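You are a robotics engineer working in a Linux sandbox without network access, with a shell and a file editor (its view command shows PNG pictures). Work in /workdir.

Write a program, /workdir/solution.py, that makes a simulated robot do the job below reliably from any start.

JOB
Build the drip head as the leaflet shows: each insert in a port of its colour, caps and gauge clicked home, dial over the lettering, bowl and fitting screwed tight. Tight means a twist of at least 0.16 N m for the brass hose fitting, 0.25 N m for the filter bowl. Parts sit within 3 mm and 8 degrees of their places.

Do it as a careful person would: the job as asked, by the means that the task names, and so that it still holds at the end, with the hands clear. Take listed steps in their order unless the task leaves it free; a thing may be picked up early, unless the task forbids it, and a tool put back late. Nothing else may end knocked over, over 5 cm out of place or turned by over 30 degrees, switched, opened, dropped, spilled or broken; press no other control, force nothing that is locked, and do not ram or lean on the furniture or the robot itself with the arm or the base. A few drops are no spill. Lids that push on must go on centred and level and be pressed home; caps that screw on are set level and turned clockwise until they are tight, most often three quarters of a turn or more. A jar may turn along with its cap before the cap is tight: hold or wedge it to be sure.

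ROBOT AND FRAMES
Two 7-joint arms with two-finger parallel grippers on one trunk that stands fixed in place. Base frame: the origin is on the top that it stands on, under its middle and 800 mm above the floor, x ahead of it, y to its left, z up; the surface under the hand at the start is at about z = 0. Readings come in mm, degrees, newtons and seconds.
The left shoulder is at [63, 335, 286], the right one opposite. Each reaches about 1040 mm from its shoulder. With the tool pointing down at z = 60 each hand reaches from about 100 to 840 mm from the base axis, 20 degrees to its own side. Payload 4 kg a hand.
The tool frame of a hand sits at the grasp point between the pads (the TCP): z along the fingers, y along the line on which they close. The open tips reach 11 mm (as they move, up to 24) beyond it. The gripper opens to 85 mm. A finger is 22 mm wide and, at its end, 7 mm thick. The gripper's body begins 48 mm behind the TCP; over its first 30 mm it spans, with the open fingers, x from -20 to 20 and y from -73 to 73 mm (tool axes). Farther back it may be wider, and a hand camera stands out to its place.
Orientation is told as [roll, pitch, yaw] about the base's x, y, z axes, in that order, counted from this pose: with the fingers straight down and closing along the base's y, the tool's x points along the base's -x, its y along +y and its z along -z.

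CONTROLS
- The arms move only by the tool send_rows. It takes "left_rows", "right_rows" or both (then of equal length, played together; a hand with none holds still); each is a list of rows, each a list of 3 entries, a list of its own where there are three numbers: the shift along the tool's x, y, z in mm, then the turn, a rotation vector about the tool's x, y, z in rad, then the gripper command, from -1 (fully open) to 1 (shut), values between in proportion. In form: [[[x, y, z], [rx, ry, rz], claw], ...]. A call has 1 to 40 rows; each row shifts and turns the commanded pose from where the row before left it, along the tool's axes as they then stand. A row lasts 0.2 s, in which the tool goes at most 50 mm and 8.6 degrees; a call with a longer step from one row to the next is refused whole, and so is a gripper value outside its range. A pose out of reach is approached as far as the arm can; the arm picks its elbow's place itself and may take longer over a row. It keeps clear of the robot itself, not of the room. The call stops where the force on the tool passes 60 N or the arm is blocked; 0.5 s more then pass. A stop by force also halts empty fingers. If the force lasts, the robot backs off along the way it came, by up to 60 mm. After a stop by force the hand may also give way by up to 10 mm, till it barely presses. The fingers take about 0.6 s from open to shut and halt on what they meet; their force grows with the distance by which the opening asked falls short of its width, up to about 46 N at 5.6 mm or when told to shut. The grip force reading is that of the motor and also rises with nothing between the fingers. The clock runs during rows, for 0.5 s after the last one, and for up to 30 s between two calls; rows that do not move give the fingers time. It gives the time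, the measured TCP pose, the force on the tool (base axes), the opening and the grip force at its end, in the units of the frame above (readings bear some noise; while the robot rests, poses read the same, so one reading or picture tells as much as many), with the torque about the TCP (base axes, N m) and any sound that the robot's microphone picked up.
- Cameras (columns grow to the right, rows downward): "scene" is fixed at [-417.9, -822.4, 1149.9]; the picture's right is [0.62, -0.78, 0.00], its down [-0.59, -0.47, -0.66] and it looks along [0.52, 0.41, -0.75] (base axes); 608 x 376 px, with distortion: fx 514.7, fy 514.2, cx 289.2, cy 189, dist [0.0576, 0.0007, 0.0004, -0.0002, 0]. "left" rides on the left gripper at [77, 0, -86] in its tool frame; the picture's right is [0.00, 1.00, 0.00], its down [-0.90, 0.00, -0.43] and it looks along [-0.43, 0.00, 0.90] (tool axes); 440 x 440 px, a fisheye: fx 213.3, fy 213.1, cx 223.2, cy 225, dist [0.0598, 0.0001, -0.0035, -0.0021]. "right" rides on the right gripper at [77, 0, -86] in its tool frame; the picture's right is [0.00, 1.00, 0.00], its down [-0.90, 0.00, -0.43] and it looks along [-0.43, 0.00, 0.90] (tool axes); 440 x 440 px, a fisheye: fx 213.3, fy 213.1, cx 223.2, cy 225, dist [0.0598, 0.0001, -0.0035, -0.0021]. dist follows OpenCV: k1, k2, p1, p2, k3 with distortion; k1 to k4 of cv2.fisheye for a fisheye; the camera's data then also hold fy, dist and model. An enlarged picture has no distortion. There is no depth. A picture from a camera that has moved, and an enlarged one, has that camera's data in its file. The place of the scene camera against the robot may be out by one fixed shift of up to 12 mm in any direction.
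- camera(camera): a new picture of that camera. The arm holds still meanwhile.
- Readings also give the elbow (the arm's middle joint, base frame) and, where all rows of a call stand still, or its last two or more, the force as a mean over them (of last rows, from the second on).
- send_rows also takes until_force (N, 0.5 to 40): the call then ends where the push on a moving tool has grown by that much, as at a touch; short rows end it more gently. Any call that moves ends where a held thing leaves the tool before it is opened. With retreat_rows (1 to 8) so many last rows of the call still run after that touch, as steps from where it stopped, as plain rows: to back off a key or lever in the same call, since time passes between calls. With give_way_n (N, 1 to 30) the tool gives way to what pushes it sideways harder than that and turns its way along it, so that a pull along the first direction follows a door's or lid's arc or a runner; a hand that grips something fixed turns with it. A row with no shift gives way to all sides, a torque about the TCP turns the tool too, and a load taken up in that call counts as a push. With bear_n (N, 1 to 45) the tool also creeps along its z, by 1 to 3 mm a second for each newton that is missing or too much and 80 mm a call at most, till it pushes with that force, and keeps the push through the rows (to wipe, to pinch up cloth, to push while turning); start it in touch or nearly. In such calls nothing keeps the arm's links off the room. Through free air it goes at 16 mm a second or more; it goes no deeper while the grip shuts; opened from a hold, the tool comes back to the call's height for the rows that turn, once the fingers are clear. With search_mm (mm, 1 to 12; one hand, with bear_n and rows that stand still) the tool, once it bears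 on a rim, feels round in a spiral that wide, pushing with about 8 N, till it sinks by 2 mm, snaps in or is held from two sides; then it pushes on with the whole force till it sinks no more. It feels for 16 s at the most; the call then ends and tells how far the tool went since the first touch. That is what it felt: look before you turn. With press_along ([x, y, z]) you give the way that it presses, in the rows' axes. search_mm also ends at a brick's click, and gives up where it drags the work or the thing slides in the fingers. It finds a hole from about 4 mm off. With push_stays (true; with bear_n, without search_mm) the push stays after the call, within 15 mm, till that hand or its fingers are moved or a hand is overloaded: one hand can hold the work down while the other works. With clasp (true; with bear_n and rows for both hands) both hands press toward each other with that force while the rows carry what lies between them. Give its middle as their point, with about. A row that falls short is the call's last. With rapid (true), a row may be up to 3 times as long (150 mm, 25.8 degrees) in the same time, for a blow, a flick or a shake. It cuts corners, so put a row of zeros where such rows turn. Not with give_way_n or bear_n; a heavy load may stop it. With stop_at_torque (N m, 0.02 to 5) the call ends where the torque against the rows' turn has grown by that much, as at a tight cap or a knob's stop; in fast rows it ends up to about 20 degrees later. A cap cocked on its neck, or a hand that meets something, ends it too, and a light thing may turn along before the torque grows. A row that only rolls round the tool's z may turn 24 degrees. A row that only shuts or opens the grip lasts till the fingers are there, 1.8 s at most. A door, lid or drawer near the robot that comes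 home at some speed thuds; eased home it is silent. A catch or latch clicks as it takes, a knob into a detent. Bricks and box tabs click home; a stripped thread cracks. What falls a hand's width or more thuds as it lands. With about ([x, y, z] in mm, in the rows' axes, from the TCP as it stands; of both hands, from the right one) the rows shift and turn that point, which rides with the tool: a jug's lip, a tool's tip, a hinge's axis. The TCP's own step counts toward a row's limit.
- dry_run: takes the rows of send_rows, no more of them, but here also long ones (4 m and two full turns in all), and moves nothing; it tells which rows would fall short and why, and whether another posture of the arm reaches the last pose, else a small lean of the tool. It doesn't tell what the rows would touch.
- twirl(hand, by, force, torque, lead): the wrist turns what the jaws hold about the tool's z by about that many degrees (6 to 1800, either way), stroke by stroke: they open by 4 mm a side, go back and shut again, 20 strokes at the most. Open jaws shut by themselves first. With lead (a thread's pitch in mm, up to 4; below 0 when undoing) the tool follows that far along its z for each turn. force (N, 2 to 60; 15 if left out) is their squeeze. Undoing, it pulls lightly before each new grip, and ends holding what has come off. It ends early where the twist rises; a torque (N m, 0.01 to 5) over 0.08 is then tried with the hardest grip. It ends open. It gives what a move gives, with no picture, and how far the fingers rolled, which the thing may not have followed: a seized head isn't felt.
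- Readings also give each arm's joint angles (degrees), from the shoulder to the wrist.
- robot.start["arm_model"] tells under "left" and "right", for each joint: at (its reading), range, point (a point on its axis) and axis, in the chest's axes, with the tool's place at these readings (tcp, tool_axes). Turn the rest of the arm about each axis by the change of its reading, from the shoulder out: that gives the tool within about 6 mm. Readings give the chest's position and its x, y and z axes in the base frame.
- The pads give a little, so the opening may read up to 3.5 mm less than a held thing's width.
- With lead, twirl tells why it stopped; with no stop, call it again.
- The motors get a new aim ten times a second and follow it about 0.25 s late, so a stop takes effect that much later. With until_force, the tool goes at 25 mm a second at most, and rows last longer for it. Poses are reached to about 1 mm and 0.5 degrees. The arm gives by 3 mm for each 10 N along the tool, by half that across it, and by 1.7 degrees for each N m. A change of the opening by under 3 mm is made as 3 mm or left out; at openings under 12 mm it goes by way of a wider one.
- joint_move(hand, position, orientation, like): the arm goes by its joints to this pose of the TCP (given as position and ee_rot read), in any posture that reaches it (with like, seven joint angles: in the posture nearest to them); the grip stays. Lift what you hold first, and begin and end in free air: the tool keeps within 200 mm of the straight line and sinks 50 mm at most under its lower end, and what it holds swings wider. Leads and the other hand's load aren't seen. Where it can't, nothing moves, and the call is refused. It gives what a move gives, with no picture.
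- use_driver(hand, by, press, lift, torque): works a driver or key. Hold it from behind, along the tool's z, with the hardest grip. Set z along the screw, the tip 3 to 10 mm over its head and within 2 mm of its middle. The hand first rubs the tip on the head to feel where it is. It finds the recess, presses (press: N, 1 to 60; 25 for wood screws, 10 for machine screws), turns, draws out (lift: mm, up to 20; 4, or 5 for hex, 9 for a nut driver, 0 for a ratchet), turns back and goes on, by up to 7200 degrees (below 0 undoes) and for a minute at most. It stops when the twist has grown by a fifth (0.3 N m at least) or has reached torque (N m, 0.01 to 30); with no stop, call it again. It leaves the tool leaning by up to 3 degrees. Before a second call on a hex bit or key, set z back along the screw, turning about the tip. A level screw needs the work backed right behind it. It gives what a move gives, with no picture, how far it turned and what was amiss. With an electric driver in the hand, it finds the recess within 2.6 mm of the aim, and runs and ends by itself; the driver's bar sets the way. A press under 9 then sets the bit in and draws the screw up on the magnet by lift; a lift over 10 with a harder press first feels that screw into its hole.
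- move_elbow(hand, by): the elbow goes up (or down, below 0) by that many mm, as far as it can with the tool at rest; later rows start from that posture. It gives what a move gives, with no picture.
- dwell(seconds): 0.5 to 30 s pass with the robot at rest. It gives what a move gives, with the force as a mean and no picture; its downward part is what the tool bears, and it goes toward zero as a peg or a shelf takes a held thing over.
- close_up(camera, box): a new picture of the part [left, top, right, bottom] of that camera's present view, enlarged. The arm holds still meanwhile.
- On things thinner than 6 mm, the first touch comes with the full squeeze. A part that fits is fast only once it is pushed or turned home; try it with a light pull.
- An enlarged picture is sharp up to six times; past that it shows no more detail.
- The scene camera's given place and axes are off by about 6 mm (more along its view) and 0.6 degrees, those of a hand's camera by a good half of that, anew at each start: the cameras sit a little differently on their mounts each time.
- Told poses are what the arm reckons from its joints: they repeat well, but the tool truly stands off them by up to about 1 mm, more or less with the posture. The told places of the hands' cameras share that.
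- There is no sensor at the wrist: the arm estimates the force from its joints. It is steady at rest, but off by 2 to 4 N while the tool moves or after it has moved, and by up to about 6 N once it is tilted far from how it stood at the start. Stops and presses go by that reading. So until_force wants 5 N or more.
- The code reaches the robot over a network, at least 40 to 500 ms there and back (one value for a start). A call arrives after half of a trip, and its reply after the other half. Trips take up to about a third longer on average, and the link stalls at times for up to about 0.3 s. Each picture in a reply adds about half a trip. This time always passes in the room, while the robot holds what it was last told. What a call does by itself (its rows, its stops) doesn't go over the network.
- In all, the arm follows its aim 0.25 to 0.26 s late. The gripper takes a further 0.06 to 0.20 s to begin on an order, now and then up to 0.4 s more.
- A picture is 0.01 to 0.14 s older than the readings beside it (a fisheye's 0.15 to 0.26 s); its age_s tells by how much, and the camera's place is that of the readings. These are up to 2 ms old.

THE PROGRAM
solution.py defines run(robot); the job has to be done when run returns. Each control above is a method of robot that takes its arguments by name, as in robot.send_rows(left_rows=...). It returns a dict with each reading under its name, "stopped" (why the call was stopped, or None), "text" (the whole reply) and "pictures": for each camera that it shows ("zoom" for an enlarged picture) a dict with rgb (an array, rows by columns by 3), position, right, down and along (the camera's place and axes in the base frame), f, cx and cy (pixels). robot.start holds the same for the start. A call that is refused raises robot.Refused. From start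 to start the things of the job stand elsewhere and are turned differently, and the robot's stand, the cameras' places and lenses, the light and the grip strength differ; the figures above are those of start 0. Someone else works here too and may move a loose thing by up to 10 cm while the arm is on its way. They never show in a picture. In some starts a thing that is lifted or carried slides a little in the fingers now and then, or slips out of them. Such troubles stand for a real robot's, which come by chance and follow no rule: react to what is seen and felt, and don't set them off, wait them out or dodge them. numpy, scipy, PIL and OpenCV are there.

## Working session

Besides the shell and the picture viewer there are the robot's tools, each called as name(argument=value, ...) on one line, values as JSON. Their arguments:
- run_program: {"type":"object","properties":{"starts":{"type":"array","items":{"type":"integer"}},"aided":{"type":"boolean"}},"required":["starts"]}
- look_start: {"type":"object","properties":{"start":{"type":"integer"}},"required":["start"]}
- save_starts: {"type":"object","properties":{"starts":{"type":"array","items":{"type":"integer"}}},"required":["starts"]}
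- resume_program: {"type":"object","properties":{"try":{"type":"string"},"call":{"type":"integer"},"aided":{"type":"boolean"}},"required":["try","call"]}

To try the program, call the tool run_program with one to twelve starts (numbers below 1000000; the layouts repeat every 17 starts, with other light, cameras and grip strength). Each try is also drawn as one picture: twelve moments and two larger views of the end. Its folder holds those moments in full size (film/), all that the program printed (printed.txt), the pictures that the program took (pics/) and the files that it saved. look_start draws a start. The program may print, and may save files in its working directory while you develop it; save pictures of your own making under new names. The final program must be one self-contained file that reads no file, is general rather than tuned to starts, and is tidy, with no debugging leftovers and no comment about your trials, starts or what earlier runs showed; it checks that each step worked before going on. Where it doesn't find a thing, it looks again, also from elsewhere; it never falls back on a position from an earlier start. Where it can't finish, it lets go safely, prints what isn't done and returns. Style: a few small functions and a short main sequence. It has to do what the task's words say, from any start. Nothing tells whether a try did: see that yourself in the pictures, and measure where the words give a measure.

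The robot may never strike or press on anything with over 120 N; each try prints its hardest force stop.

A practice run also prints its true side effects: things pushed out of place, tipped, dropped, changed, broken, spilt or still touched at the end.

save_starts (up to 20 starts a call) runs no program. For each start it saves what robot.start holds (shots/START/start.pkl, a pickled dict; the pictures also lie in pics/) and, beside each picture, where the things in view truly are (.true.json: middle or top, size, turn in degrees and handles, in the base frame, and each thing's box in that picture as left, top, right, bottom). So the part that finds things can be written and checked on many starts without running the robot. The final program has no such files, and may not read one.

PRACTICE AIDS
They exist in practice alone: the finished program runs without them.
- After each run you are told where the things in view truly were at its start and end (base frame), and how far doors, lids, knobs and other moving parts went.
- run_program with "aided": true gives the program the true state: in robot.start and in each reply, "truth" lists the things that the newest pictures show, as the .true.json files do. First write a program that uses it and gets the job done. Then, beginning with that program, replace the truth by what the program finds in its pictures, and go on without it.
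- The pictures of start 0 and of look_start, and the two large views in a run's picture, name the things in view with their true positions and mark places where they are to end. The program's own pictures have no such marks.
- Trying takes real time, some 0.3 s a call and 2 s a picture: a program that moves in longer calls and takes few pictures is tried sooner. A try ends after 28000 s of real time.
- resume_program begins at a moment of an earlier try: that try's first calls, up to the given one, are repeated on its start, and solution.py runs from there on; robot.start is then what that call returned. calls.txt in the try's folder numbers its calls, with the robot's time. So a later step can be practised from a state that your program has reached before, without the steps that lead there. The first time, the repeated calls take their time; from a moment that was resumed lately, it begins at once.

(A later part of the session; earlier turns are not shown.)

```bash
cd /workdir && cat src/50_world.py src/55_find.py
```

```text
# ---------------------------------------------------------------- the kit and the bench

HUES = {"red": 2, "green": 127, "blue": 221}


class Kind:
    """A sort of part. A colour is a hue and a saturation; `middle` is the height of the middle.

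    Its colour shows at its `marks`. Each of its `bars` (a pose, a half length and a width) is a
    line across which it can be gripped, and its `ends` are the ways up in which it fits its seat.
    """

    def __init__(self, name, count, colour, middle, *pieces):
        self.name, self.count, self.colour, self.middle = name, count, colour, middle
        self.shape = Shape(*pieces)
        self.height = max(carry(frame, [z * Z + r * X for r, z in profile])[:, 2].max()
                          for frame, profile, _ in pieces)
        frame, profile, _ = pieces[0]
        self.radius = max(r for r, _ in profile)
        self.step = 1 + self.radius / 7
        across, along = 0.4 * self.radius, 0.4 * min(middle, self.height - middle)
        self.marks = rectangle(across, across, (middle - along, middle + along))
        low, *_, high = [z for r, z in profile if r > 0.85 * self.radius]
        self.bars = [(frame @ pose((low + high) / 2 * Z), (high - low) / 2, 2 * self.radius)]
        self.ends = [np.eye(4)]
        if len(pieces) == 1:
            endwise = pose(self.height / 2 * Z) @ turn(Y, 90) @ turn(Z, 90)
            self.bars.append((endwise, max(profile[-1][0], 3), self.height))
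            if profile[0][0] == profile[-1][0]:
                self.ends.append(pose(self.height * Z) @ turn(Y, 180))

    def lying(self, heading):
        """On its side with its middle over the origin and its top toward the heading."""
        lift = 10 if self is GAUGE else self.radius
        return turn(Z, heading + 180) @ pose(lift * Z) @ turn(Y, -90) @ pose(-self.middle * Z)

    def rests(self):
        """The ways in which it can be at rest, as far as its outline tells them apart."""
        standing = range(0, 180, 10) if self is GAUGE else [0]
        lying = range(0, 360 // len(self.ends), 15)
        on_rim = pose(22 * Z) @ turn(Y, -70) @ turn(Z, 90) @ pose(-self.middle * Z)
        groups = [[turn(Z, heading) for heading in standing],
                  [self.lying(heading) for heading in lying],
                  [turn(Z, heading) @ on_rim for heading in lying]]
        return groups[:{SEAL: 1, GAUGE: 3}.get(self, 2)]


SEAL = Kind("seal", 1, (17, 0.45), 3, turned([(27, 0), (27, 6)], [(20.3, 6)]))
SEAL.marks = np.array([turn(Z, a)[:3, 0] * 23.6 + 6 * Z for a in range(0, 360, 45)])
STRAINER = Kind("strainer", 1, GREY, 14, turned([(6.8, 0), (8, 1.2), (8, 26.8), (6.8, 28)]))
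SCREEN = Kind("screen", 1, GREY, 25, turned([(13.45, 0), (13.45, 50)], [(10, 0), (10, 50)]))
FITTING = Kind("fitting", 1, (43, 0.5), 16, turned(
    [(16.7, 0), (16.7, 32), (8, 32), (8, 41.8), (6.3, 44), (8, 46.7), (8, 56.3), (6.8, 58)]))
BOWL = Kind("bowl", 1, (183, 0.25), 37, turned(
    [(26.6, 0), (26.6, 66), (26, 71), (19, 74.3), (10, 76.5), (2, 77.2)], [(21.5, 0), (26, 71)]))
INSERTS = {name: Kind(f"{name} insert", 2, (hue, 0.22), 14,
                      turned([(6.1, 0), (7, 0.9), (7, 27.1), (6.1, 28)]))
           for name, hue in HUES.items()}
CAP = Kind("cap", 6, BLACK, 16.5, turned(
    [(14, 0), (14, 30.9), (12, 33), (2.4, 33), (2.4, 39.6), (3.3, 39.6), (2, 47)]))
GAUGE = Kind("gauge", 1, GREY, 49,
             turned([(22, -10), (22, 10)], frame=pose(49 * Z) @ turn(Y, -90)),
             turned([(5, 0), (5, 15), (7, 15), (7, 27)]))
GAUGE.bars += [(pose(19 * Z), 6, 15), (pose(49 * Z) @ turn(Z, 90), 12, 20)]
STEMS = {FITTING: (38, 56, FITTING.colour), GAUGE: (4, 22, FITTING.colour), CAP: (38, 44, BLACK)}

# The manifold's frame has its origin on the table under the gauge's socket and y toward the inlet.
DECK = 49.0
PORTS = lattice((-25, 25), (-147.5, -97.5, -47.5), [0])
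SOCKET, BOSS, INLET = lattice([0], (0, 76.3, 146.3), [0])
PORT = [(10.6, DECK), (10.6, 63.2)], [(8.15, 63.2), (14.5, DECK), (18.6, DECK)]
MANIFOLD = Shape(
    *[turned(*PORT, pose(port)) for port in PORTS],
    turned([(9.9, DECK), (9.9, 65.4)], [(6.1, 65.4)], pose(SOCKET)),
    turned([(19.5, DECK), (19.5, 65.7), (18, 67.6), (8.85, 67.6), (8.85, 84.4)], (), pose(BOSS)),
    turned([(11.5, DECK), (11.5, 63.5)], [(9.3, 63.5)], pose(INLET)))

# What parts can rest on, and what stands about, in the manifold's frame.
TABLE = box((-520, -590, -100), (700, 1200, 0))
BOARD = box((-112.5, -351, 0), (108.5, 356, 13))
BLOCK = box((-48, -173, 0), (48, 173, DECK))
RAILS = box((-15, 273, 0), (15, 336, 21))
HOLDER = rod((64.5, 226, 0), (64.5, 226, 30), 15)
LEANING = [(pose((x, 0, 0)) @ turn(Y, 27) @ frame, half) for x, (frame, half) in (
    (129, box((0, -325, -10), (150, 116, 310))),
    (119, box((0, 130, -10), (200, 400, 420))), (104, box((0, 130, 35), (200, 400, 420))),
    (93, box((0, 352, -10), (100, 520, 220))), (86, box((0, 352, 35), (100, 520, 220))))]
WATERING_CAN = [rod((325, -378, 30), (135, -401, 265), 22), box((300, -470, 0), (600, -300, 300)),
                rod((160, -398, 230), (300, -385, 260), 15)]
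TOOLS = [rod((22, 578, 0), (22, 578, 60), 46), box((-102, 497, 0), (-68, 600, 35)),
         box((-130, 570, 0), (-40, 790, 45))]
BEHIND = [rod((135, 642, 0), (135, 642, 200), 75), box((190, 500, 0), (600, 900, 200)),
          box((260, -300, 0), (600, 500, 350))]
SCENERY = LEANING + WATERING_CAN + TOOLS + BEHIND

# The spray bottle beyond the end of the board; in its own frame the nozzle points along -y.
SPRAYER = [rod((0, -17, 0), (0, -17, 105), 26), rod((0, 17, 0), (0, 17, 105), 26),
           rod((0, 0, 0), (0, 0, 135), 26), rod((0, 0, 0), (0, 0, 190), 18),
           box((-14, -59, 185), (14, 41, 224)), box((-9, -47, 145), (9, -28, 190))]


def ground(points, floors):
    """The points, put down on the highest of the floors beneath them."""
    points = points * FLAT
    for frame, half in floors:
        top = frame[2, 3] + half[2]
        over = distance(points * FLAT + (top - 0.01) * Z, [(frame, half)]) < 0
        points[over, 2] = np.maximum(points[over, 2], top)
    return points


class Part:
    """A part, where it is, how sure that is, and where it has been put down so far."""

    def __init__(self, kind, T, score=1.0):
        self.kind, self.pose, self.score = kind, T, score
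        self.stops = []

    @property
    def centre(self):
        return carry(self.pose, [self.kind.middle * Z])[0]

    @property
    def stands(self):
        return self.pose[2, 2] > 0.8

    @property
    def solids(self):
        return placed(self.pose, self.kind.shape.solids)

    def corners(self, margin):
        """The corners of a box round it."""
        side = self.kind.radius + margin
        return carry(self.pose, rectangle(side, side, (0, self.kind.height)))

    def overlaps(self, other):
        return min(distance(carry(a.pose, a.kind.marks), b.solids).min()
                   for a, b in ((self, other), (other, self))) < 0.5


# ---------------------------------------------------------------- finding things

def scan(shape, rests, spots, views, screens, blur):
    """For each spot, the best agreement of the views with any of the rests there, and which."""
    sums, counts = np.zeros((len(rests), len(spots))), np.zeros(len(spots))
    cells = spots[:, :2] // 110 @ (1, 100)
    for cell in np.unique(cells):
        inside = np.flatnonzero(cells == cell)
        middle = spots[inside].mean(0)
        for view in views:
            seen = inside[view.shows(spots[inside] + 25 * Z, 10)]
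            seen = seen[~hidden(spots[seen] + 25 * Z, view.eye, screens, range(0, 300, 20))]
            if len(seen):
                counts[seen] += 1
                shifts = spots[seen] - middle
                sums[:, seen] += [sweep(shape, pose(middle) @ T, shifts, view, blur) for T in rests]
    return sums.max(0) / (counts + 0.3), sums.argmax(0)


def peaks(spots, scores, count, apart):
    """The indices of the best spots that lie apart from one another."""
    scores, found = scores.copy(), []
    while len(found) < count and scores.max(initial=0) > 0:
        found.append(scores.argmax())
        scores[norm(spots[:, :2] - spots[found[-1], :2], axis=1) < apart] = 0
    return found


def find_manifold(views):
    """The pose under which all nine round features of the manifold lie on round edges."""
    xs, ys = np.arange(100, 500, 2.5), np.arange(-850, 600, 2.5)
    spots = lattice(xs, ys, [0])
    scores = scan(Shape(turned(*PORT)), [np.eye(4)], spots, views, [], 1.4)[0]
    guesses = np.array([pose(spots[i]) @ turn(Z, heading) @ pose(-port) for port in PORTS
                        for i in peaks(spots, scores, 4, 25) for heading in range(360)])
    cells = (carry(guesses, [*PORTS, SOCKET, BOSS, INLET]) - spots[0])[..., :2] / 2.5
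    means = ndimage.map_coordinates(scores.reshape(len(xs), -1), cells.T, order=1).mean(0)
    return guesses[means.argmax()] if means.max() > 0.4 else None


def find_sprayer(views, place):
    """The solids of the spray bottle near a place, found by its green body and orange nozzle."""
    green, orange, oval = (127, 0.25), (35, 0.3), circle(1, 0, 0.4)[0]
    marks = [(oval * (22, 38, 0) + 65 * Z, green, 2), (oval * (30, 48, 0) + 65 * Z, green, -1),
             (lattice((-6, 0, 6), (-56, -46), [218]), orange, 1),
             (lattice((-6, 6), (-62, -40), [218]), orange, -0.5)]
    best = pose(place)
    for shifts, headings in ((patch(140, 7), range(0, 360, 15)), (patch(8, 1), range(-14, 15, 2))):
        guesses = np.array([best @ pose(shift) for shift in shifts])
        guesses = np.concatenate([guesses @ turn(Z, heading) for heading in headings])
        scores = sum(weight * view.tint(carry(guesses, points), colour).mean(1)
                     for view in views for points, colour, weight in marks)
        best = guesses[np.argmax(scores)]
    return placed(best, SPRAYER) if np.max(scores) > 0.5 * len(views) else []


def sightings(views, manifold, reach, slack):
    """For each view that shows the manifold: points on it, and the pixels at which they appear."""
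    for view in views:
        frame = pose(view.target(58))
        tries = pivoted(manifold, frame, Z, (-slack / 3, 0, slack / 3))
        fit = shifted(MANIFOLD, tries, [view], patch(reach, 1))
        fit = refine(MANIFOLD, fit, [view], frame, slack * np.array([1, 1, 1, 0.2, 0.2, 0.4]))
        if match(MANIFOLD, fit, view) > 0.35:
            points = view.trace(MANIFOLD, fit, 15, [])[0]
            yield view, carry(inv(fit), points), view.pixels(points), view.scale(frame[:3, 3])


def fit_mount(hand, views, manifold):
    """Corrects a camera's mount so that its views agree about the manifold's pose; gives that.

    All points of a view share the error of the arm's pose, so that each view counts only once.
    """
    def adopt(guess):
        hand.mount = nudge(np.eye(4), guess[:6])
        return manifold @ pose((*guess[6:8], 0)) @ turn(Z, guess[8])

    def misses(guess):
        T = adopt(guess)
        gaps = [(view.pixels(carry(T, points)) - pixels).ravel() / scale / 0.4
                for view, points, pixels, scale in seen]
        gaps = [gap / np.sqrt(len(gap) / 2 * np.hypot(1, gap / 2)) for gap in gaps]
        return np.concatenate(gaps + [guess[:6] / (4, 4, 8, 0.3, 0.3, 0.2)])

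    guess = np.zeros(9)
    for reach, slack in ((12, 4), (2, 1), (0, 0.5)):
        seen = list(sightings(views, adopt(guess), reach, slack))
        if len(seen) < 4:
            raise Trouble(f"the {hand.side} camera does not make out the manifold")
        guess = optimize.least_squares(misses, guess).x
    return adopt(guess)


def port_colours(manifold, views):
    """The colour of each port; there are two of each."""
    names = 2 * list(HUES)
    tints = np.zeros((len(PORTS), len(names)))
    for view in views:
        for row, port in zip(tints, PORTS):
            ring = carry(manifold, port + circle(16.5, DECK, 5)[0])
            if view.shows(ring).all():
                row += [view.tint(ring, INSERTS[name].colour).mean() for name in names]
    return [names[k] for k in optimize.linear_sum_assignment(-tints)[1]]


def likeness(kind, T, views, screens):
    """How well the views bear out a part at that pose, in outline and colour."""
    scores, weights = [0], [0.1]
    for view in views:
        points, normals = view.trace(kind.shape, T, 1.5, screens)
        if len(points) > 20:
            outline = view.agreement(points, normals, 0.4, patch(0.5, 0.5)).max()
            colour = view.tint(carry(T, kind.marks), kind.colour).mean()
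            scores.append(outline * min(1, 0.2 + 1.3 * colour))
            weights.append(len(points) / len(view.trace(kind.shape, T, 1.5)[0]))
    return np.average(scores, weights=weights)


def dial_forward(T, views):
    """The gauge's pose, turned round if the ticks of its dial show on the other side."""
    evidence = 0
    for view in views:
        facing = T[:3, 0] @ unit(view.eye - Part(GAUGE, T).centre)
        face = T @ pose(GAUGE.middle * Z) @ turn(Y, np.copysign(90, facing))
        rings = carry(face, [circle(r, 10, r / 30)[0] for r in (14, 15, 16, 17)])
        if abs(facing) > 0.2 and view.shows(rings).all():
            evidence += facing * np.clip(np.log(view.stripes(rings) / 0.062 + 0.01), -1, 1)
    return T @ turn(Z, 180 * (evidence > 0.03))


def scored(kind, T, views, screens):
    score = likeness(kind, T, views, screens)
    return Part(kind, dial_forward(T, views) if kind is GAUGE else T, score)


def fit_resting(kind, T, views, screens, reach):
    """A part near that pose, fitted as one that rests on something level."""
    part = Part(kind, T)
    turns = [0] if part.stands and kind is not GAUGE else range(-12, 13, 4)
    tries = pivoted(T, pose(part.centre), Z, turns)
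    T = shifted(kind.shape, tries, views, patch(reach, 1), screens)
    lean = 0.02 if part.stands else 1.0
    T = refine(kind.shape, T, views, pose(Part(kind, T).centre), (3, 3, 0.2, lean, lean, 5),
               screens, (2, 1.2, 0.8, 0.6))
    return scored(kind, T, views, screens)


def fit_leaning(part, views, screens):
    """A part, fitted anew as one that is propped up by an edge or by other things."""
    kind, frame = part.kind, pose(part.centre) @ turn(Z, compass(part.pose[:3, 2]))
    rolls = (-16, 0, 16) if kind is GAUGE else [0]
    tilts = patch(42, 12) if kind is SEAL else lattice(rolls, range(-30, 31, 10), (-14, 0, 14))
    tries = [nudge(frame, (0, 0, 0, *tilt)) @ part.pose for tilt in tilts]
    shifts = np.concatenate([patch(7.5, 1.5) + z * Z for z in range(-8, 17, 2)])
    T = shifted(kind.shape, tries, views, shifts, screens, 1.0)
    T = refine(kind.shape, T, views, pose(Part(kind, T).centre), (5, 5, 5, 8, 8, 8),
               screens, (4, 3, 3, 2, 1.2, 0.8))
    return scored(kind, T, views, screens)


def sense(kind, T, view):
    """How well a stem's colour or the bowl's ribs bear out the way in which a lying part points."""
    if kind in STEMS:
        low, high, colour = STEMS[kind]
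        return 0.2 * view.tint(carry(T, np.linspace(low * Z, high * Z, 6)), colour).mean()
    a = np.radians(compass(carry(inv(T), [view.eye])[0])) + np.linspace(-1, 1, 110)
    arc = kind.radius * np.stack([np.cos(a), np.sin(a), 0 * a], -1)
    bands = np.array([[carry(T, arc + z * Z) for z in range(low, low + 8)] for low in (54, 12)])
    ribs, smooth = map(view.stripes, bands)
    return 0.2 * (ribs - smooth) / (ribs + smooth + 0.01) * view.shows(bands).all()


def fit_pointing(part, views, screens, reach, margin):
    """A lying part, taken to point another way where that fits better by the margin."""
    def support(T):
        return np.mean([sense(kind, T, view) for view in views])

    kind, middle = part.kind, part.pose @ pose(part.kind.middle * Z)
    if part.stands or len(kind.ends) == 2 or part.score < 0.2:
        return part
    tries = pivoted(part.pose, middle, X, [180])
    if kind is GAUGE:
        tries = [T for T in pivoted(part.pose, middle, X, range(20, 341, 10)) if T[2, 2] < 0.45]
    other = fit_resting(kind, max(tries, key=support), views, screens, reach)
    better = other.score + support(other.pose) > part.score + support(part.pose) + margin
    return other if better else part


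def fit_loose(kind, T, views, screens, reach, margin):
    """A loose part near that pose, whichever way it points or leans."""
    seen = fit_pointing(fit_resting(kind, T, views, screens, reach), views, screens, reach, margin)
    doubtful = 0.15 < seen.score < (0.75 if kind is SEAL else 0 if seen.stands else 0.6)
    if doubtful and np.ptp([view.told for view in views], axis=0).max() > 50:
        leaning = fit_leaning(seen, views, screens)
        if leaning.score > seen.score + 0.08 and (kind is SEAL or not leaning.stands):
            return fit_pointing(leaning, views, screens, reach, margin)
    return seen


def fit_held(kind, T, view, screens):
    """A part near that pose, fitted as one that may have slid or tipped between the pads."""
    tool, play = view.hand.pose, round(kind.radius / 4)
    shifts = lattice(range(-play, play + 1), [0], range(-3 - play, 15)) @ tool[:3, :3].T
    slid = shifted(kind.shape, pivoted(T, tool, Y, (0, -8, 8)), [view], shifts, screens)
    fits = [refine(kind.shape, start, [view], tool, (0.3, 0.2, 2, 0.3, 1, 0.3), screens)
            for start in (T, slid)]
    scores = [likeness(kind, fit, [view], screens) for fit in fits]
    best = int(scores[1] > scores[0] + 0.08)
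    return Part(kind, fits[best], scores[best])


def tinted(kind, spots, views):
    """How far each spot shows the kind's colour, on average over the views."""
    marks = kind.marks if kind is SEAL else lattice([0], [0], (8, 16, 24))
    sums, counts = np.zeros(len(spots)), np.full(len(spots), 0.01)
    for view in views:
        seen = view.shows(spots + 15 * Z)
        if seen.any():
            sums[seen] += view.tint(spots[seen, None] + marks, kind.colour).mean(1)
            counts[seen] += 1
    return sums / counts


def candidates(kind, rests, spots, views, screens):
    """The likeliest places of a kind of part among the spots, each fitted to the views."""
    tint = tinted(kind, spots, views) if kind.colour != GREY else np.ones(len(spots))
    spots, tint = spots[tint > 0.2], tint[tint > 0.2]
    scores, which = scan(kind.shape, rests, spots, views, screens, kind.step / 2)
    for i in peaks(spots, scores * np.minimum(0.2 + tint, 1), 2 * kind.count + 3, kind.radius + 4):
        near = [view for view in views if view.shows(spots[i] + 25 * Z)]
        sights = np.concatenate([np.linspace(spots[i], view.eye, 12) for view in near])
        T = pose(spots[i]) @ rests[which[i]]
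        yield fit_loose(kind, T, near, nearby(screens, sights, 70), 5, 0)
```

```bash
cd /workdir && cat src/60_bench.py src/65_plan.py
```

```text
# ---------------------------------------------------------------- what the robot knows

ALL_ROUND = (135, 45, -45, -135)
UNEXPLORED = [box((100, -900, -100), (900, 900, 240)), box((450, -900, 0), (900, 900, 300))]


def all_round(height, x, y):
    return [(yaw, height, x, y) for yaw in ALL_ROUND]


class Bench:
    """The two hands and what is known about the things in front of them.

    `origin` is the manifold's pose at the start. The poses of fitted parts are told in the
    manifold's frame. `part` and `move` are those under way.
    """

    def __init__(self, robot):
        self.hands = [Hand(robot, "left"), Hand(robot, "right")]
        self.scenery = TRUNK + UNEXPLORED
        self.loose, self.fitted, self.doubted, self.sprayer = [], [], [], []
        self.manifold = self.origin = self.part = self.move = None
        self.surveys = 0

    @property
    def floors(self):
        if self.origin is None:
            return []
        return placed(self.origin, [TABLE, BOARD, RAILS]) + placed(self.manifold, [BLOCK])

    def obstacles(self, but=None):
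        """Everything but the floors."""
        def solids(parts):
            return [solid for part in parts if part is not but for solid in part.solids]

        if self.manifold is None:
            return self.scenery
        built = placed(self.manifold, MANIFOLD.solids + [BLOCK] + solids(self.fitted))
        return self.scenery + built + solids(self.loose)

    def screens(self, but=None):
        """What is taken to hide a part from a camera: all obstacles but the gauge's holder."""
        return [solid for solid in self.obstacles(but) if solid is not self.scenery[-1]]

    def travel(self, hand, goal, then=(), but=None):
        """Takes a hand to a pose, once the other one is out of the way."""
        other = self.hands[hand is self.hands[0]]
        if not other.bearing:
            self.park(other)
        if hand.twisted and not len(hand.load):
            self.park(hand)
        return hand.travel(goal, self.obstacles(but) + self.floors + other.solids(), then)

    def park(self, hand):
        """Takes an empty hand up and aside, and leaves its arm in an easy posture."""
        side = 1 if hand.side == "left" else -1
        place, yaw = [260, 676 * side, 370], -90 * side
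        there = (norm(hand.aim[:3, 3] - place) < 30
                 or hand.travel(tool_pose(place, yaw), self.obstacles() + self.floors))
        if not there:
            hand.feel((370 - hand.aim[2, 3]) * Z, 12)
        if hand.pose[2, 3] > 300 and (hand.twisted or not there):
            hand.unwind(place, yaw)
        if norm(hand.aim[:3, 3] - place) > 30:
            raise Trouble(f"the {hand.side} arm finds no way to its resting place")

    def photograph(self, ys, xs=(180, 380)):
        """Views of the bench from high up, from each of these places along it."""
        views = []
        for k, y in sorted(enumerate(ys), key=lambda stop: (stop[1] > 0, abs(stop[1]))):
            hand, side = (self.hands[0], 1) if y > 0 else (self.hands[1], -1)
            if self.travel(hand, tool_pose((250 + 70 * (k % 2), y - 77 * side, 330), -90 * side)):
                views += [hand.look(rectangle(120, 120, [20]) + (x, y, 0)) for x in xs]
        return views

    def surround(self, spot, stations, hand=None):
        """Views of a spot; a station is a yaw, a height and the reach of the view in x and y."""
        hand = hand or min(self.hands, key=lambda h: abs(norm(spot - SHOULDERS[h.side]) - 520))
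        out, views = unit((spot - SHOULDERS[hand.side]) * FLAT), []
        places = [spot * FLAT + back * out for back in sorted(range(-200, 200, 10), key=abs)]
        hand.asked = FULL_OPENING
        for yaw, height, x, y in stations:
            tools = np.array([tool_pose(p + height * Z, yaw + compass(-out)) for p in places])
            if self.travel(hand, tools[np.argmin(np.maximum(strain(hand.side, tools), 0.3))]):
                views.append(hand.look(places[0] + rectangle(x, y, [40])))
        return views

    def find_manifold(self):
        for hand in self.hands:
            hand.move(raised(hand.aim, 360 - hand.aim[2, 3]))
        views = []
        for ys in ((0, -200, -400), (100, 300, 500, -100, -300, -500, -700)):
            views += self.photograph(ys)
            found = find_manifold(views)
            if found is not None:
                return self.lay_out(found)
        raise Trouble("the manifold is nowhere to be seen")

    def lay_out(self, manifold):
        self.manifold = self.origin = manifold
        self.scenery = TRUNK + self.sprayer + placed(manifold, SCENERY + [HOLDER])

    def find_sprayer(self):
        place = carry(self.origin @ BOARD[0], [(0, -BOARD[1][1] - 70, 0)])[0] * FLAT
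        self.sprayer = find_sprayer(self.surround(place, all_round(330, 130, 130)), place)
        self.lay_out(self.origin)

    def calibrate(self):
        """Looks at the manifold from all round, near and far, to correct each camera's mount."""
        line, fits = carry(self.manifold, lattice([0], range(-60, 160, 10), [0])), []
        stations = all_round(150, 45, 95) + [(yaw, 310, 45, 140) for yaw in (-60, 60)]
        for hand in self.hands[::-1]:
            spot = line[np.argmin(np.maximum(norm(line - SHOULDERS[hand.side], axis=1), 690))]
            fits.append(fit_mount(hand, self.surround(spot, stations, hand), self.manifold))
        self.lay_out(fits[0])

    def refit(self, views, place, screens=(), reach=5, turns=range(-2, 3)):
        """Corrects the manifold's pose by views of a place on it; tells whether they show it."""
        if not views:
            return False
        shape = Shape(*MANIFOLD.pieces, *[(seat.pose @ frame, *rest) for seat in self.fitted
                                          for frame, *rest in seat.kind.shape.pieces])
        frame, step = self.manifold @ pose(place + DECK * Z), 1 + reach / 55
        screens = [*screens, *placed(self.manifold, shape.solids)]
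        tries = pivoted(self.manifold, frame, Z, turns)
        moved = shifted(shape, tries, views, patch(reach, step), screens, 0.6 * step)
        spread = 2, 2, 0.02, 0.01, 0.01, 0.15 * len(views)
        fits = [refine(shape, start, views, frame, spread, screens, (1.5 * step, 1, 0.6))
                for start in (self.manifold, moved)]
        scores = [np.mean([match(shape, fit, view, screens) for view in views]) for fit in fits]
        if max(scores) > 0.3:
            self.manifold = fits[np.argmax(scores)]
        return max(scores) > 0.3

    def examine(self, place):
        """Views of a place on the manifold from all round; follows the manifold if it has moved."""
        for _ in range(2):
            views = self.surround(carry(self.manifold, [place])[0], all_round(210, 50, 50))
            if self.refit(views, place):
                return views
            views = self.surround(self.manifold[:3, 3], all_round(300, 110, 210))
            self.refit(views, SOCKET, reach=110, turns=np.arange(-30, 31, 1.5))
        raise Trouble("the manifold is not where it was")

    def missing(self, kind):
        return kind.count - sum(part.kind is kind for part in self.loose + self.fitted)

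    def doubts(self, part):
        """How often a part has given trouble in the place where it is."""
        return sum(other.kind is part.kind and other.overlaps(part) for other in self.doubted)

    def spots(self, kind, standing, views, middle, reach):
        """The places in the views at which a part of that kind could be at rest."""
        holstered = kind is GAUGE and standing
        if holstered:
            spots = carry(self.origin @ HOLDER[0], patch(4, 2))
        else:
            xs, ys = np.arange(-480, 260, kind.step), np.arange(-590, 700, kind.step)
            spots = carry(self.origin, lattice(xs, ys, [0]))
        spots = spots[norm((spots - middle) * FLAT, axis=1) < reach]
        shown = sum((view.shows(spots) for view in views), np.zeros(len(spots)))
        spots = ground(spots[shown > 0], self.floors)
        return spots if holstered else spots[distance(spots + 8 * Z, self.obstacles()) > 4]

    def has_room(self, part):
        """Whether a part could be there, for all that is known of other things."""
        gap = distance(part.centre, self.obstacles())
        free = part.kind is SEAL or gap > min(part.kind.radius / 2, 8)
        return free and not any(map(part.overlaps, self.loose))

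    def detect(self, views, middle, reach, least):
        """Looks in the views for the parts whose places are not known, the plainest kinds first."""
        for group in ([SEAL, BOWL, FITTING, *INSERTS.values()], [CAP, GAUGE, SCREEN], [STRAINER]):
            found, screens = [], self.screens()
            for kind in filter(self.missing, group):
                for lying, rests in enumerate(kind.rests()):
                    spots = self.spots(kind, not lying, views, middle, reach)
                    for part in candidates(kind, rests, spots, views, screens):
                        part.score *= 0.75 if lying and kind in (SCREEN, STRAINER) else 1
                        part.score *= 0.85 ** min(self.doubts(part), 2)
                        found.append(part)
            for part in sorted(found, key=lambda part: -part.score):
                if part.score > least and self.missing(part.kind) and self.has_room(part):
                    self.loose.append(part)

    def survey(self):
        """Finds all loose parts anew; after the first time, farther out and from other places."""
        for hand in self.hands:
            hand.grip(FULL_OPENING)
        far, xs = (550, (-20, 180, 380)) if self.surveys else (450, (180, 380))
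        ys = self.origin[1, 3] + np.arange(-far, far + 1, 100) + (0, 50, -25, 25)[self.surveys % 4]
        views = self.photograph(ys, xs)
        self.surveys += 1
        self.loose = []
        self.detect(views, self.origin[:3, 3], far + 110, 0.25)
        return views

    def search(self, place):
        """Looks round a place for the parts whose places are not known."""
        self.detect(self.surround(place, all_round(280, 115, 115)), place, 150, 0.42)

    def choose(self, kind):
        """The loose part to go on with: one already moved, or the freest, or what hems that in."""
        def merit(part):
            room = min(distance(part.centre, self.obstacles(part)), 50)
            return 100 * bool(part.stops) + 50 * part.score - 30 * self.doubts(part) + room

        if not any(part.kind is kind for part in self.loose):
            self.survey()
        part = max((part for part in self.loose if part.kind is kind), key=merit, default=None)
        if not part:
            raise Trouble(f"no loose {kind.name} is to be seen")
        close = [other for other in self.loose if self.doubts(part) > self.doubts(other) + 1
                 and distance(part.centre, other.solids) < kind.radius + 40]
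        return (close + [part])[0]


# ---------------------------------------------------------------- choosing how to move a part

HOVER = 70
HEADINGS = range(0, 360, 15)


class Hold:
    """The tool's pose in a part's frame, the width between the pads, and the room on the way in."""

    def __init__(self, tool, width, room, cost):
        self.tool, self.width, self.room, self.cost = tool, width, room, cost

    def fits(self, kind):
        """Whether the tool is near enough to the part's axis to fit the part from this hold."""
        return abs(self.tool[2, 2]) > np.cos(np.radians(3 if kind in (FITTING, BOWL) else 43))


class Move:
    """One hand's way to take a part, and the poses in which it can let go of it, the best first."""

    def __init__(self, hand, hold, purpose, goals, costs):
        self.hand, self.hold, self.purpose, self.cost = hand, hold, purpose, costs.min()
        self.goals = goals[np.argsort(costs)[:np.isfinite(costs).sum()]]
        self.source = self.grasp = None


def upright(tools):
    return (tools[..., 2, 2] < -0.45) & (abs(tools[..., 2, 1]) < 0.4)


def off_floor(tools, tips, floors):
    """The tool poses, lifted along their pads till the finger tips clear the floor."""
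    points = carry(tools, tips)
    depths = ground(points.reshape(-1, 3), floors).reshape(points.shape) - points
    up = Z - tools[0, :3, 1] * tools[0, 2, 1]
    return [pose(up / up[2] * max(0, depth + 1.5)) @ tool
            for tool, depth in zip(tools, depths[..., 2].max(1))]


def looseness(line):
    """How poor a hold is whose line of touch has these points, 1 mm apart, told from the tips."""
    x, _, depth = -line.T
    length = np.sum((abs(x) < 10.5) & (depth > 0.5))
    if length < 5 or depth[abs(x) < 20].max() > 38:
        return np.inf
    return max(0, 2 - length / 10, 5 - length / 2) + abs(x.mean()) / 20


def bar_holds(part, bar, headings, offsets, floors):
    """The ways to take a part across one of its bars, each as deep as the floor allows."""
    frame, half, width = part.pose @ bar[0], *bar[1:]
    line, tip = carry(frame, np.arange(0.5 - half, half)[:, None] * Z), tip_reach(width)
    tips = np.vstack([rectangle(11, width / 2 + out, [tip]) for out in (0, 14)])
    places = frame @ np.array([pose(offset) for offset in offsets])
    rooms = [room for room in (7, 3.5) if width + 2 * room < FULL_OPENING]
    for (heading, extra), lean in itertools.product(headings, range(0, 360, 10)):
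        centred = turn(Z, heading) @ turn(Y, lean) @ DOWN @ pose((10 - tip) * Z)
        for tool in off_floor(places @ centred, tips, floors) if upright(frame @ centred) else ():
            cost = looseness(carry(inv(tool), line) - tip * Z) + extra
            if cost < np.inf:
                yield from (Hold(inv(part.pose) @ tool, width, room, cost) for room in rooms)


def holds(part, floors, makeshift=False):
    """The ways to take a part across its main bar or, as a makeshift, across its other ones."""
    main, *others = part.kind.bars
    if part.kind is SEAL:
        leans = (-21, -14, 14, 21) if makeshift else (0, -7, 7)
        for yaw, lean in itertools.product(HEADINGS, leans):
            tool = tool_pose((0, 0, 0), yaw) @ turn(Y, lean) @ pose(-tip_reach(46) * Z)
            yield Hold(tool, 26, 19, abs(lean) / 10)
    elif makeshift:
        skews = [(end + skew, 1 + abs(skew) / 4) for end in (0, 180) for skew in range(-24, 25, 12)]
        for bar in others:
            yield from bar_holds(part, bar, skews, patch(12, 3)[:, [0, 2, 1]], floors)
    else:
        offsets = np.linspace(-main[1] * Z, main[1] * Z, 7)
        yield from bar_holds(part, main, [(heading, 0) for heading in HEADINGS], offsets, floors)


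def effort(hand, tools):
    """For each tool pose, how awkward it is for an arm; infinite if it is out of the question."""
    stages = tools, tools @ pose(-HOVER * Z), raised(tools, 60)
    load = np.max([strain(hand.side, stage) for stage in stages], axis=0)
    cost = 2 * load ** 2 + 2 * (1 + tools[:, 2, 2]) + 2 * abs(tools[:, 2, 1])
    return np.where((load < 1) & upright(tools), cost, np.inf)


def risk(tools, width, room, obstacles, floors, own=()):
    """For each tool pose, how near the hand comes to things as it opens or shuts and leaves."""
    opening = width + 2 * room
    opened, body = finger_points(opening), body_points(opening)
    fingers = np.vstack([finger_points(width), opened, opened - 35 * Z])
    body = np.vstack([body, body[::2] - HOVER * Z])
    near = np.minimum(clearance(tools, fingers, obstacles), clearance(tools, opened, own))
    near[clearance(tools, finger_points(opening + 3), floors) < 0.2] = -1
    far = np.minimum(clearance(tools, body, obstacles + floors),
                     clearance(raised(tools, 50), body[::2], obstacles))
    costs = 4 * np.exp(-near.clip(0) / 3) + 3 * np.exp(-far.clip(0) / 10)
    return np.where((near > -1) & (far > 3), costs + (near < 1) * (20 - 4 * near), np.inf)


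def pickings(bench, part, makeshift=False):
    """The costs, hands and holds with which a part can be taken, the cheapest first."""
    options, found = list(holds(part, bench.floors, makeshift)), []
    for width, room in {(hold.width, hold.room) for hold in options}:
        alike = [hold for hold in options if (hold.width, hold.room) == (width, room)]
        tools = part.pose @ np.array([hold.tool for hold in alike])
        costs = risk(tools, width, room, bench.obstacles(part), bench.floors, part.solids)
        costs += [hold.cost for hold in alike] + np.clip(-3 * tools[:, 2, 0] - 1, 0, 1)
        for hand in bench.hands:
            far = norm(hand.aim[:3, 3] - part.centre) > 400
            totals = costs + effort(hand, tools) + hand.wariness(tools) + 0.3 * far
            found += [(total, hand, hold) for total, hold in zip(totals, alike) if total < np.inf]
    hard = bench.doubts(part) or all(total > 6 for total, _, _ in found)
    if not makeshift and (hard or part.kind is GAUGE and not part.stands):
        found += pickings(bench, part, True)
    return sorted(found, key=lambda option: option[0])


def placings(bench, hand, part, hold, goals, extras=0):
    """What it costs to let go of a part at each of the goals; only the easier ones are weighed."""
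    tools = goals @ hold.tool
    costs = effort(hand, tools) + extras
    easy = np.argsort(costs)[:min(np.isfinite(costs).sum(), 60)]
    risks = np.full(len(goals), np.inf)
    if len(easy):
        risks[easy] = risk(tools[easy], hold.width, hold.room, bench.obstacles(part), bench.floors)
    return costs + risks


def plumb_effort(bench, kind, spots, seat):
    """For each spot, how awkward it is for the better arm to point down there and at the seat."""
    places = np.array([pose(spot + kind.middle * Z) for spot in [*spots, seat]])
    efforts = np.min([[effort(hand, places @ turn(Z, yaw) @ DOWN) for hand in bench.hands]
                      for yaw in ALL_ROUND], axis=0)
    return (efforts[:, :-1] + efforts[:, -1:]).min(0).clip(0, 8)


def free_spots(bench, part, seat):
    """A few level places with room round them, from which the seat is easy to reach."""
    floors, obstacles = bench.floors, bench.obstacles(part)
    board, rails = placed(bench.origin, [BOARD, RAILS])
    size = max(part.kind.radius, part.kind.height / 2)
    spots = carry(bench.origin, lattice(range(-210, 100, 10), range(-450, 450, 15), [0]))
    spots, rim = ground(spots, floors), circle(size + 4, 0, size / 2)[0]
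    level = np.all([ground(spots + point, floors)[:, 2] == spots[:, 2] for point in rim], axis=0)
    spots = spots[level & (spots[:, 2] < 20)]
    room = distance(spots + 15 * Z, obstacles + [rails])
    room = np.where(spots[:, 2] > 1, room, np.minimum(room, distance(spots, [board]))) - size
    headroom = np.min([distance(spots + height * Z, obstacles) for height in (180, 260)], axis=0)
    way = norm(spots - part.centre, axis=1) + norm(spots - seat, axis=1)
    merits = 400 + np.minimum(room, 50) + np.minimum(headroom, 110) - way / 8
    merits -= 15 * plumb_effort(bench, part.kind, spots, seat)
    return spots[peaks(spots, (room > 22) * merits, 6, 70)]


def prospects(bench, part, rest, goals, seats):
    """For each pose in which a part can be laid down, what it then costs to bring it upright."""
    ways, costs, on_rim = {}, np.full(len(goals), np.inf), rest[2, 2] > 0.1
    for hold in sorted(holds(Part(part.kind, rest), [TABLE], on_rim), key=lambda hold: hold.cost):
        useful = hold.fits(GAUGE) if part.kind is GAUGE else True
        if useful and upright(hold.tool) and abs((rest @ hold.tool)[2, 1]) < 0.1:
            ways.setdefault(tuple(hold.tool[:3, :3].round(1).ravel()), hold)
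    for hand, hold in itertools.product(bench.hands, ways.values()):
        then = placings(bench, hand, part, hold, seats).min() if part.kind is GAUGE else 0
        then += hold.cost * on_rim
        costs = np.minimum(costs, placings(bench, hand, part, hold, goals, then))
    return np.minimum(costs, 15) + 5 * on_rim


def destinations(bench, part, seat):
    """Where a part may go next, with what that costs later: into its seat, on its foot or side."""
    def detour(goals):
        places = goals[:, :3, 3]
        way = norm(places - part.centre, axis=1) + norm(places - place[:3, 3], axis=1)
        again = sum(4 + 3 * (norm((places - stop) * FLAT, axis=1) < 60) for stop in part.stops)
        return way / 400 + again

    kind, place = part.kind, bench.manifold @ seat.at(seat.release)
    turns = np.array([turn(Z, heading) @ end for heading in HEADINGS for end in kind.ends])
    seats = place @ (turns[:1] if kind is GAUGE else turns)
    if kind is seat.kind:
        yield "seat", seats, 0
    spots = free_spots(bench, part, place[:3, 3])
    if not len(spots):
        return
    if kind is not GAUGE:
        goals = np.concatenate([pose(spot) @ turns for spot in spots])
        later = plumb_effort(bench, kind, spots, place[:3, 3]).repeat(len(turns))
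        yield "stand", goals, 5 + detour(goals) + later
    rolls = (0, 180) if kind is GAUGE else () if part.stands else (0,)
    for rest in [group[0] @ turn(Z, roll) for group in kind.rests()[1:] for roll in rolls]:
        goals = np.array([pose(spot) @ turn(Z, yaw) @ rest for spot in spots for yaw in HEADINGS])
        later = prospects(bench, part, rest, goals, seats)
        yield "lay", goals, 9 + len(part.stops) + detour(goals) + later


def plan(bench, part, seat):
    """The moves that bring a part nearer to its seat, the best first."""
    def settled(bound):
        return len(moves) > 20 and min(move.cost for move in moves) < bound

    picks, moves = pickings(bench, part), []
    marks = [(0, 0, 0), (0, 0, 30), (30 * (part.kind is GAUGE), 0, 0)]
    for purpose, goals, extras in destinations(bench, part, seat):
        known = {}
        for cost, hand, hold in picks:
            if settled(cost + np.min(extras)):
                break
            if purpose != "seat" or hold.fits(part.kind):
                key = hand, *np.round(carry(inv(hold.tool), marks).ravel() / 2)
                if key not in known:
                    known[key] = placings(bench, hand, part, hold, goals, extras)
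                if known[key].min() < np.inf:
                    moves.append(Move(hand, hold, purpose, goals, cost + known[key]))
        if settled(np.min(extras) + 5):
            break
    return sorted(moves, key=lambda move: move.cost)
```

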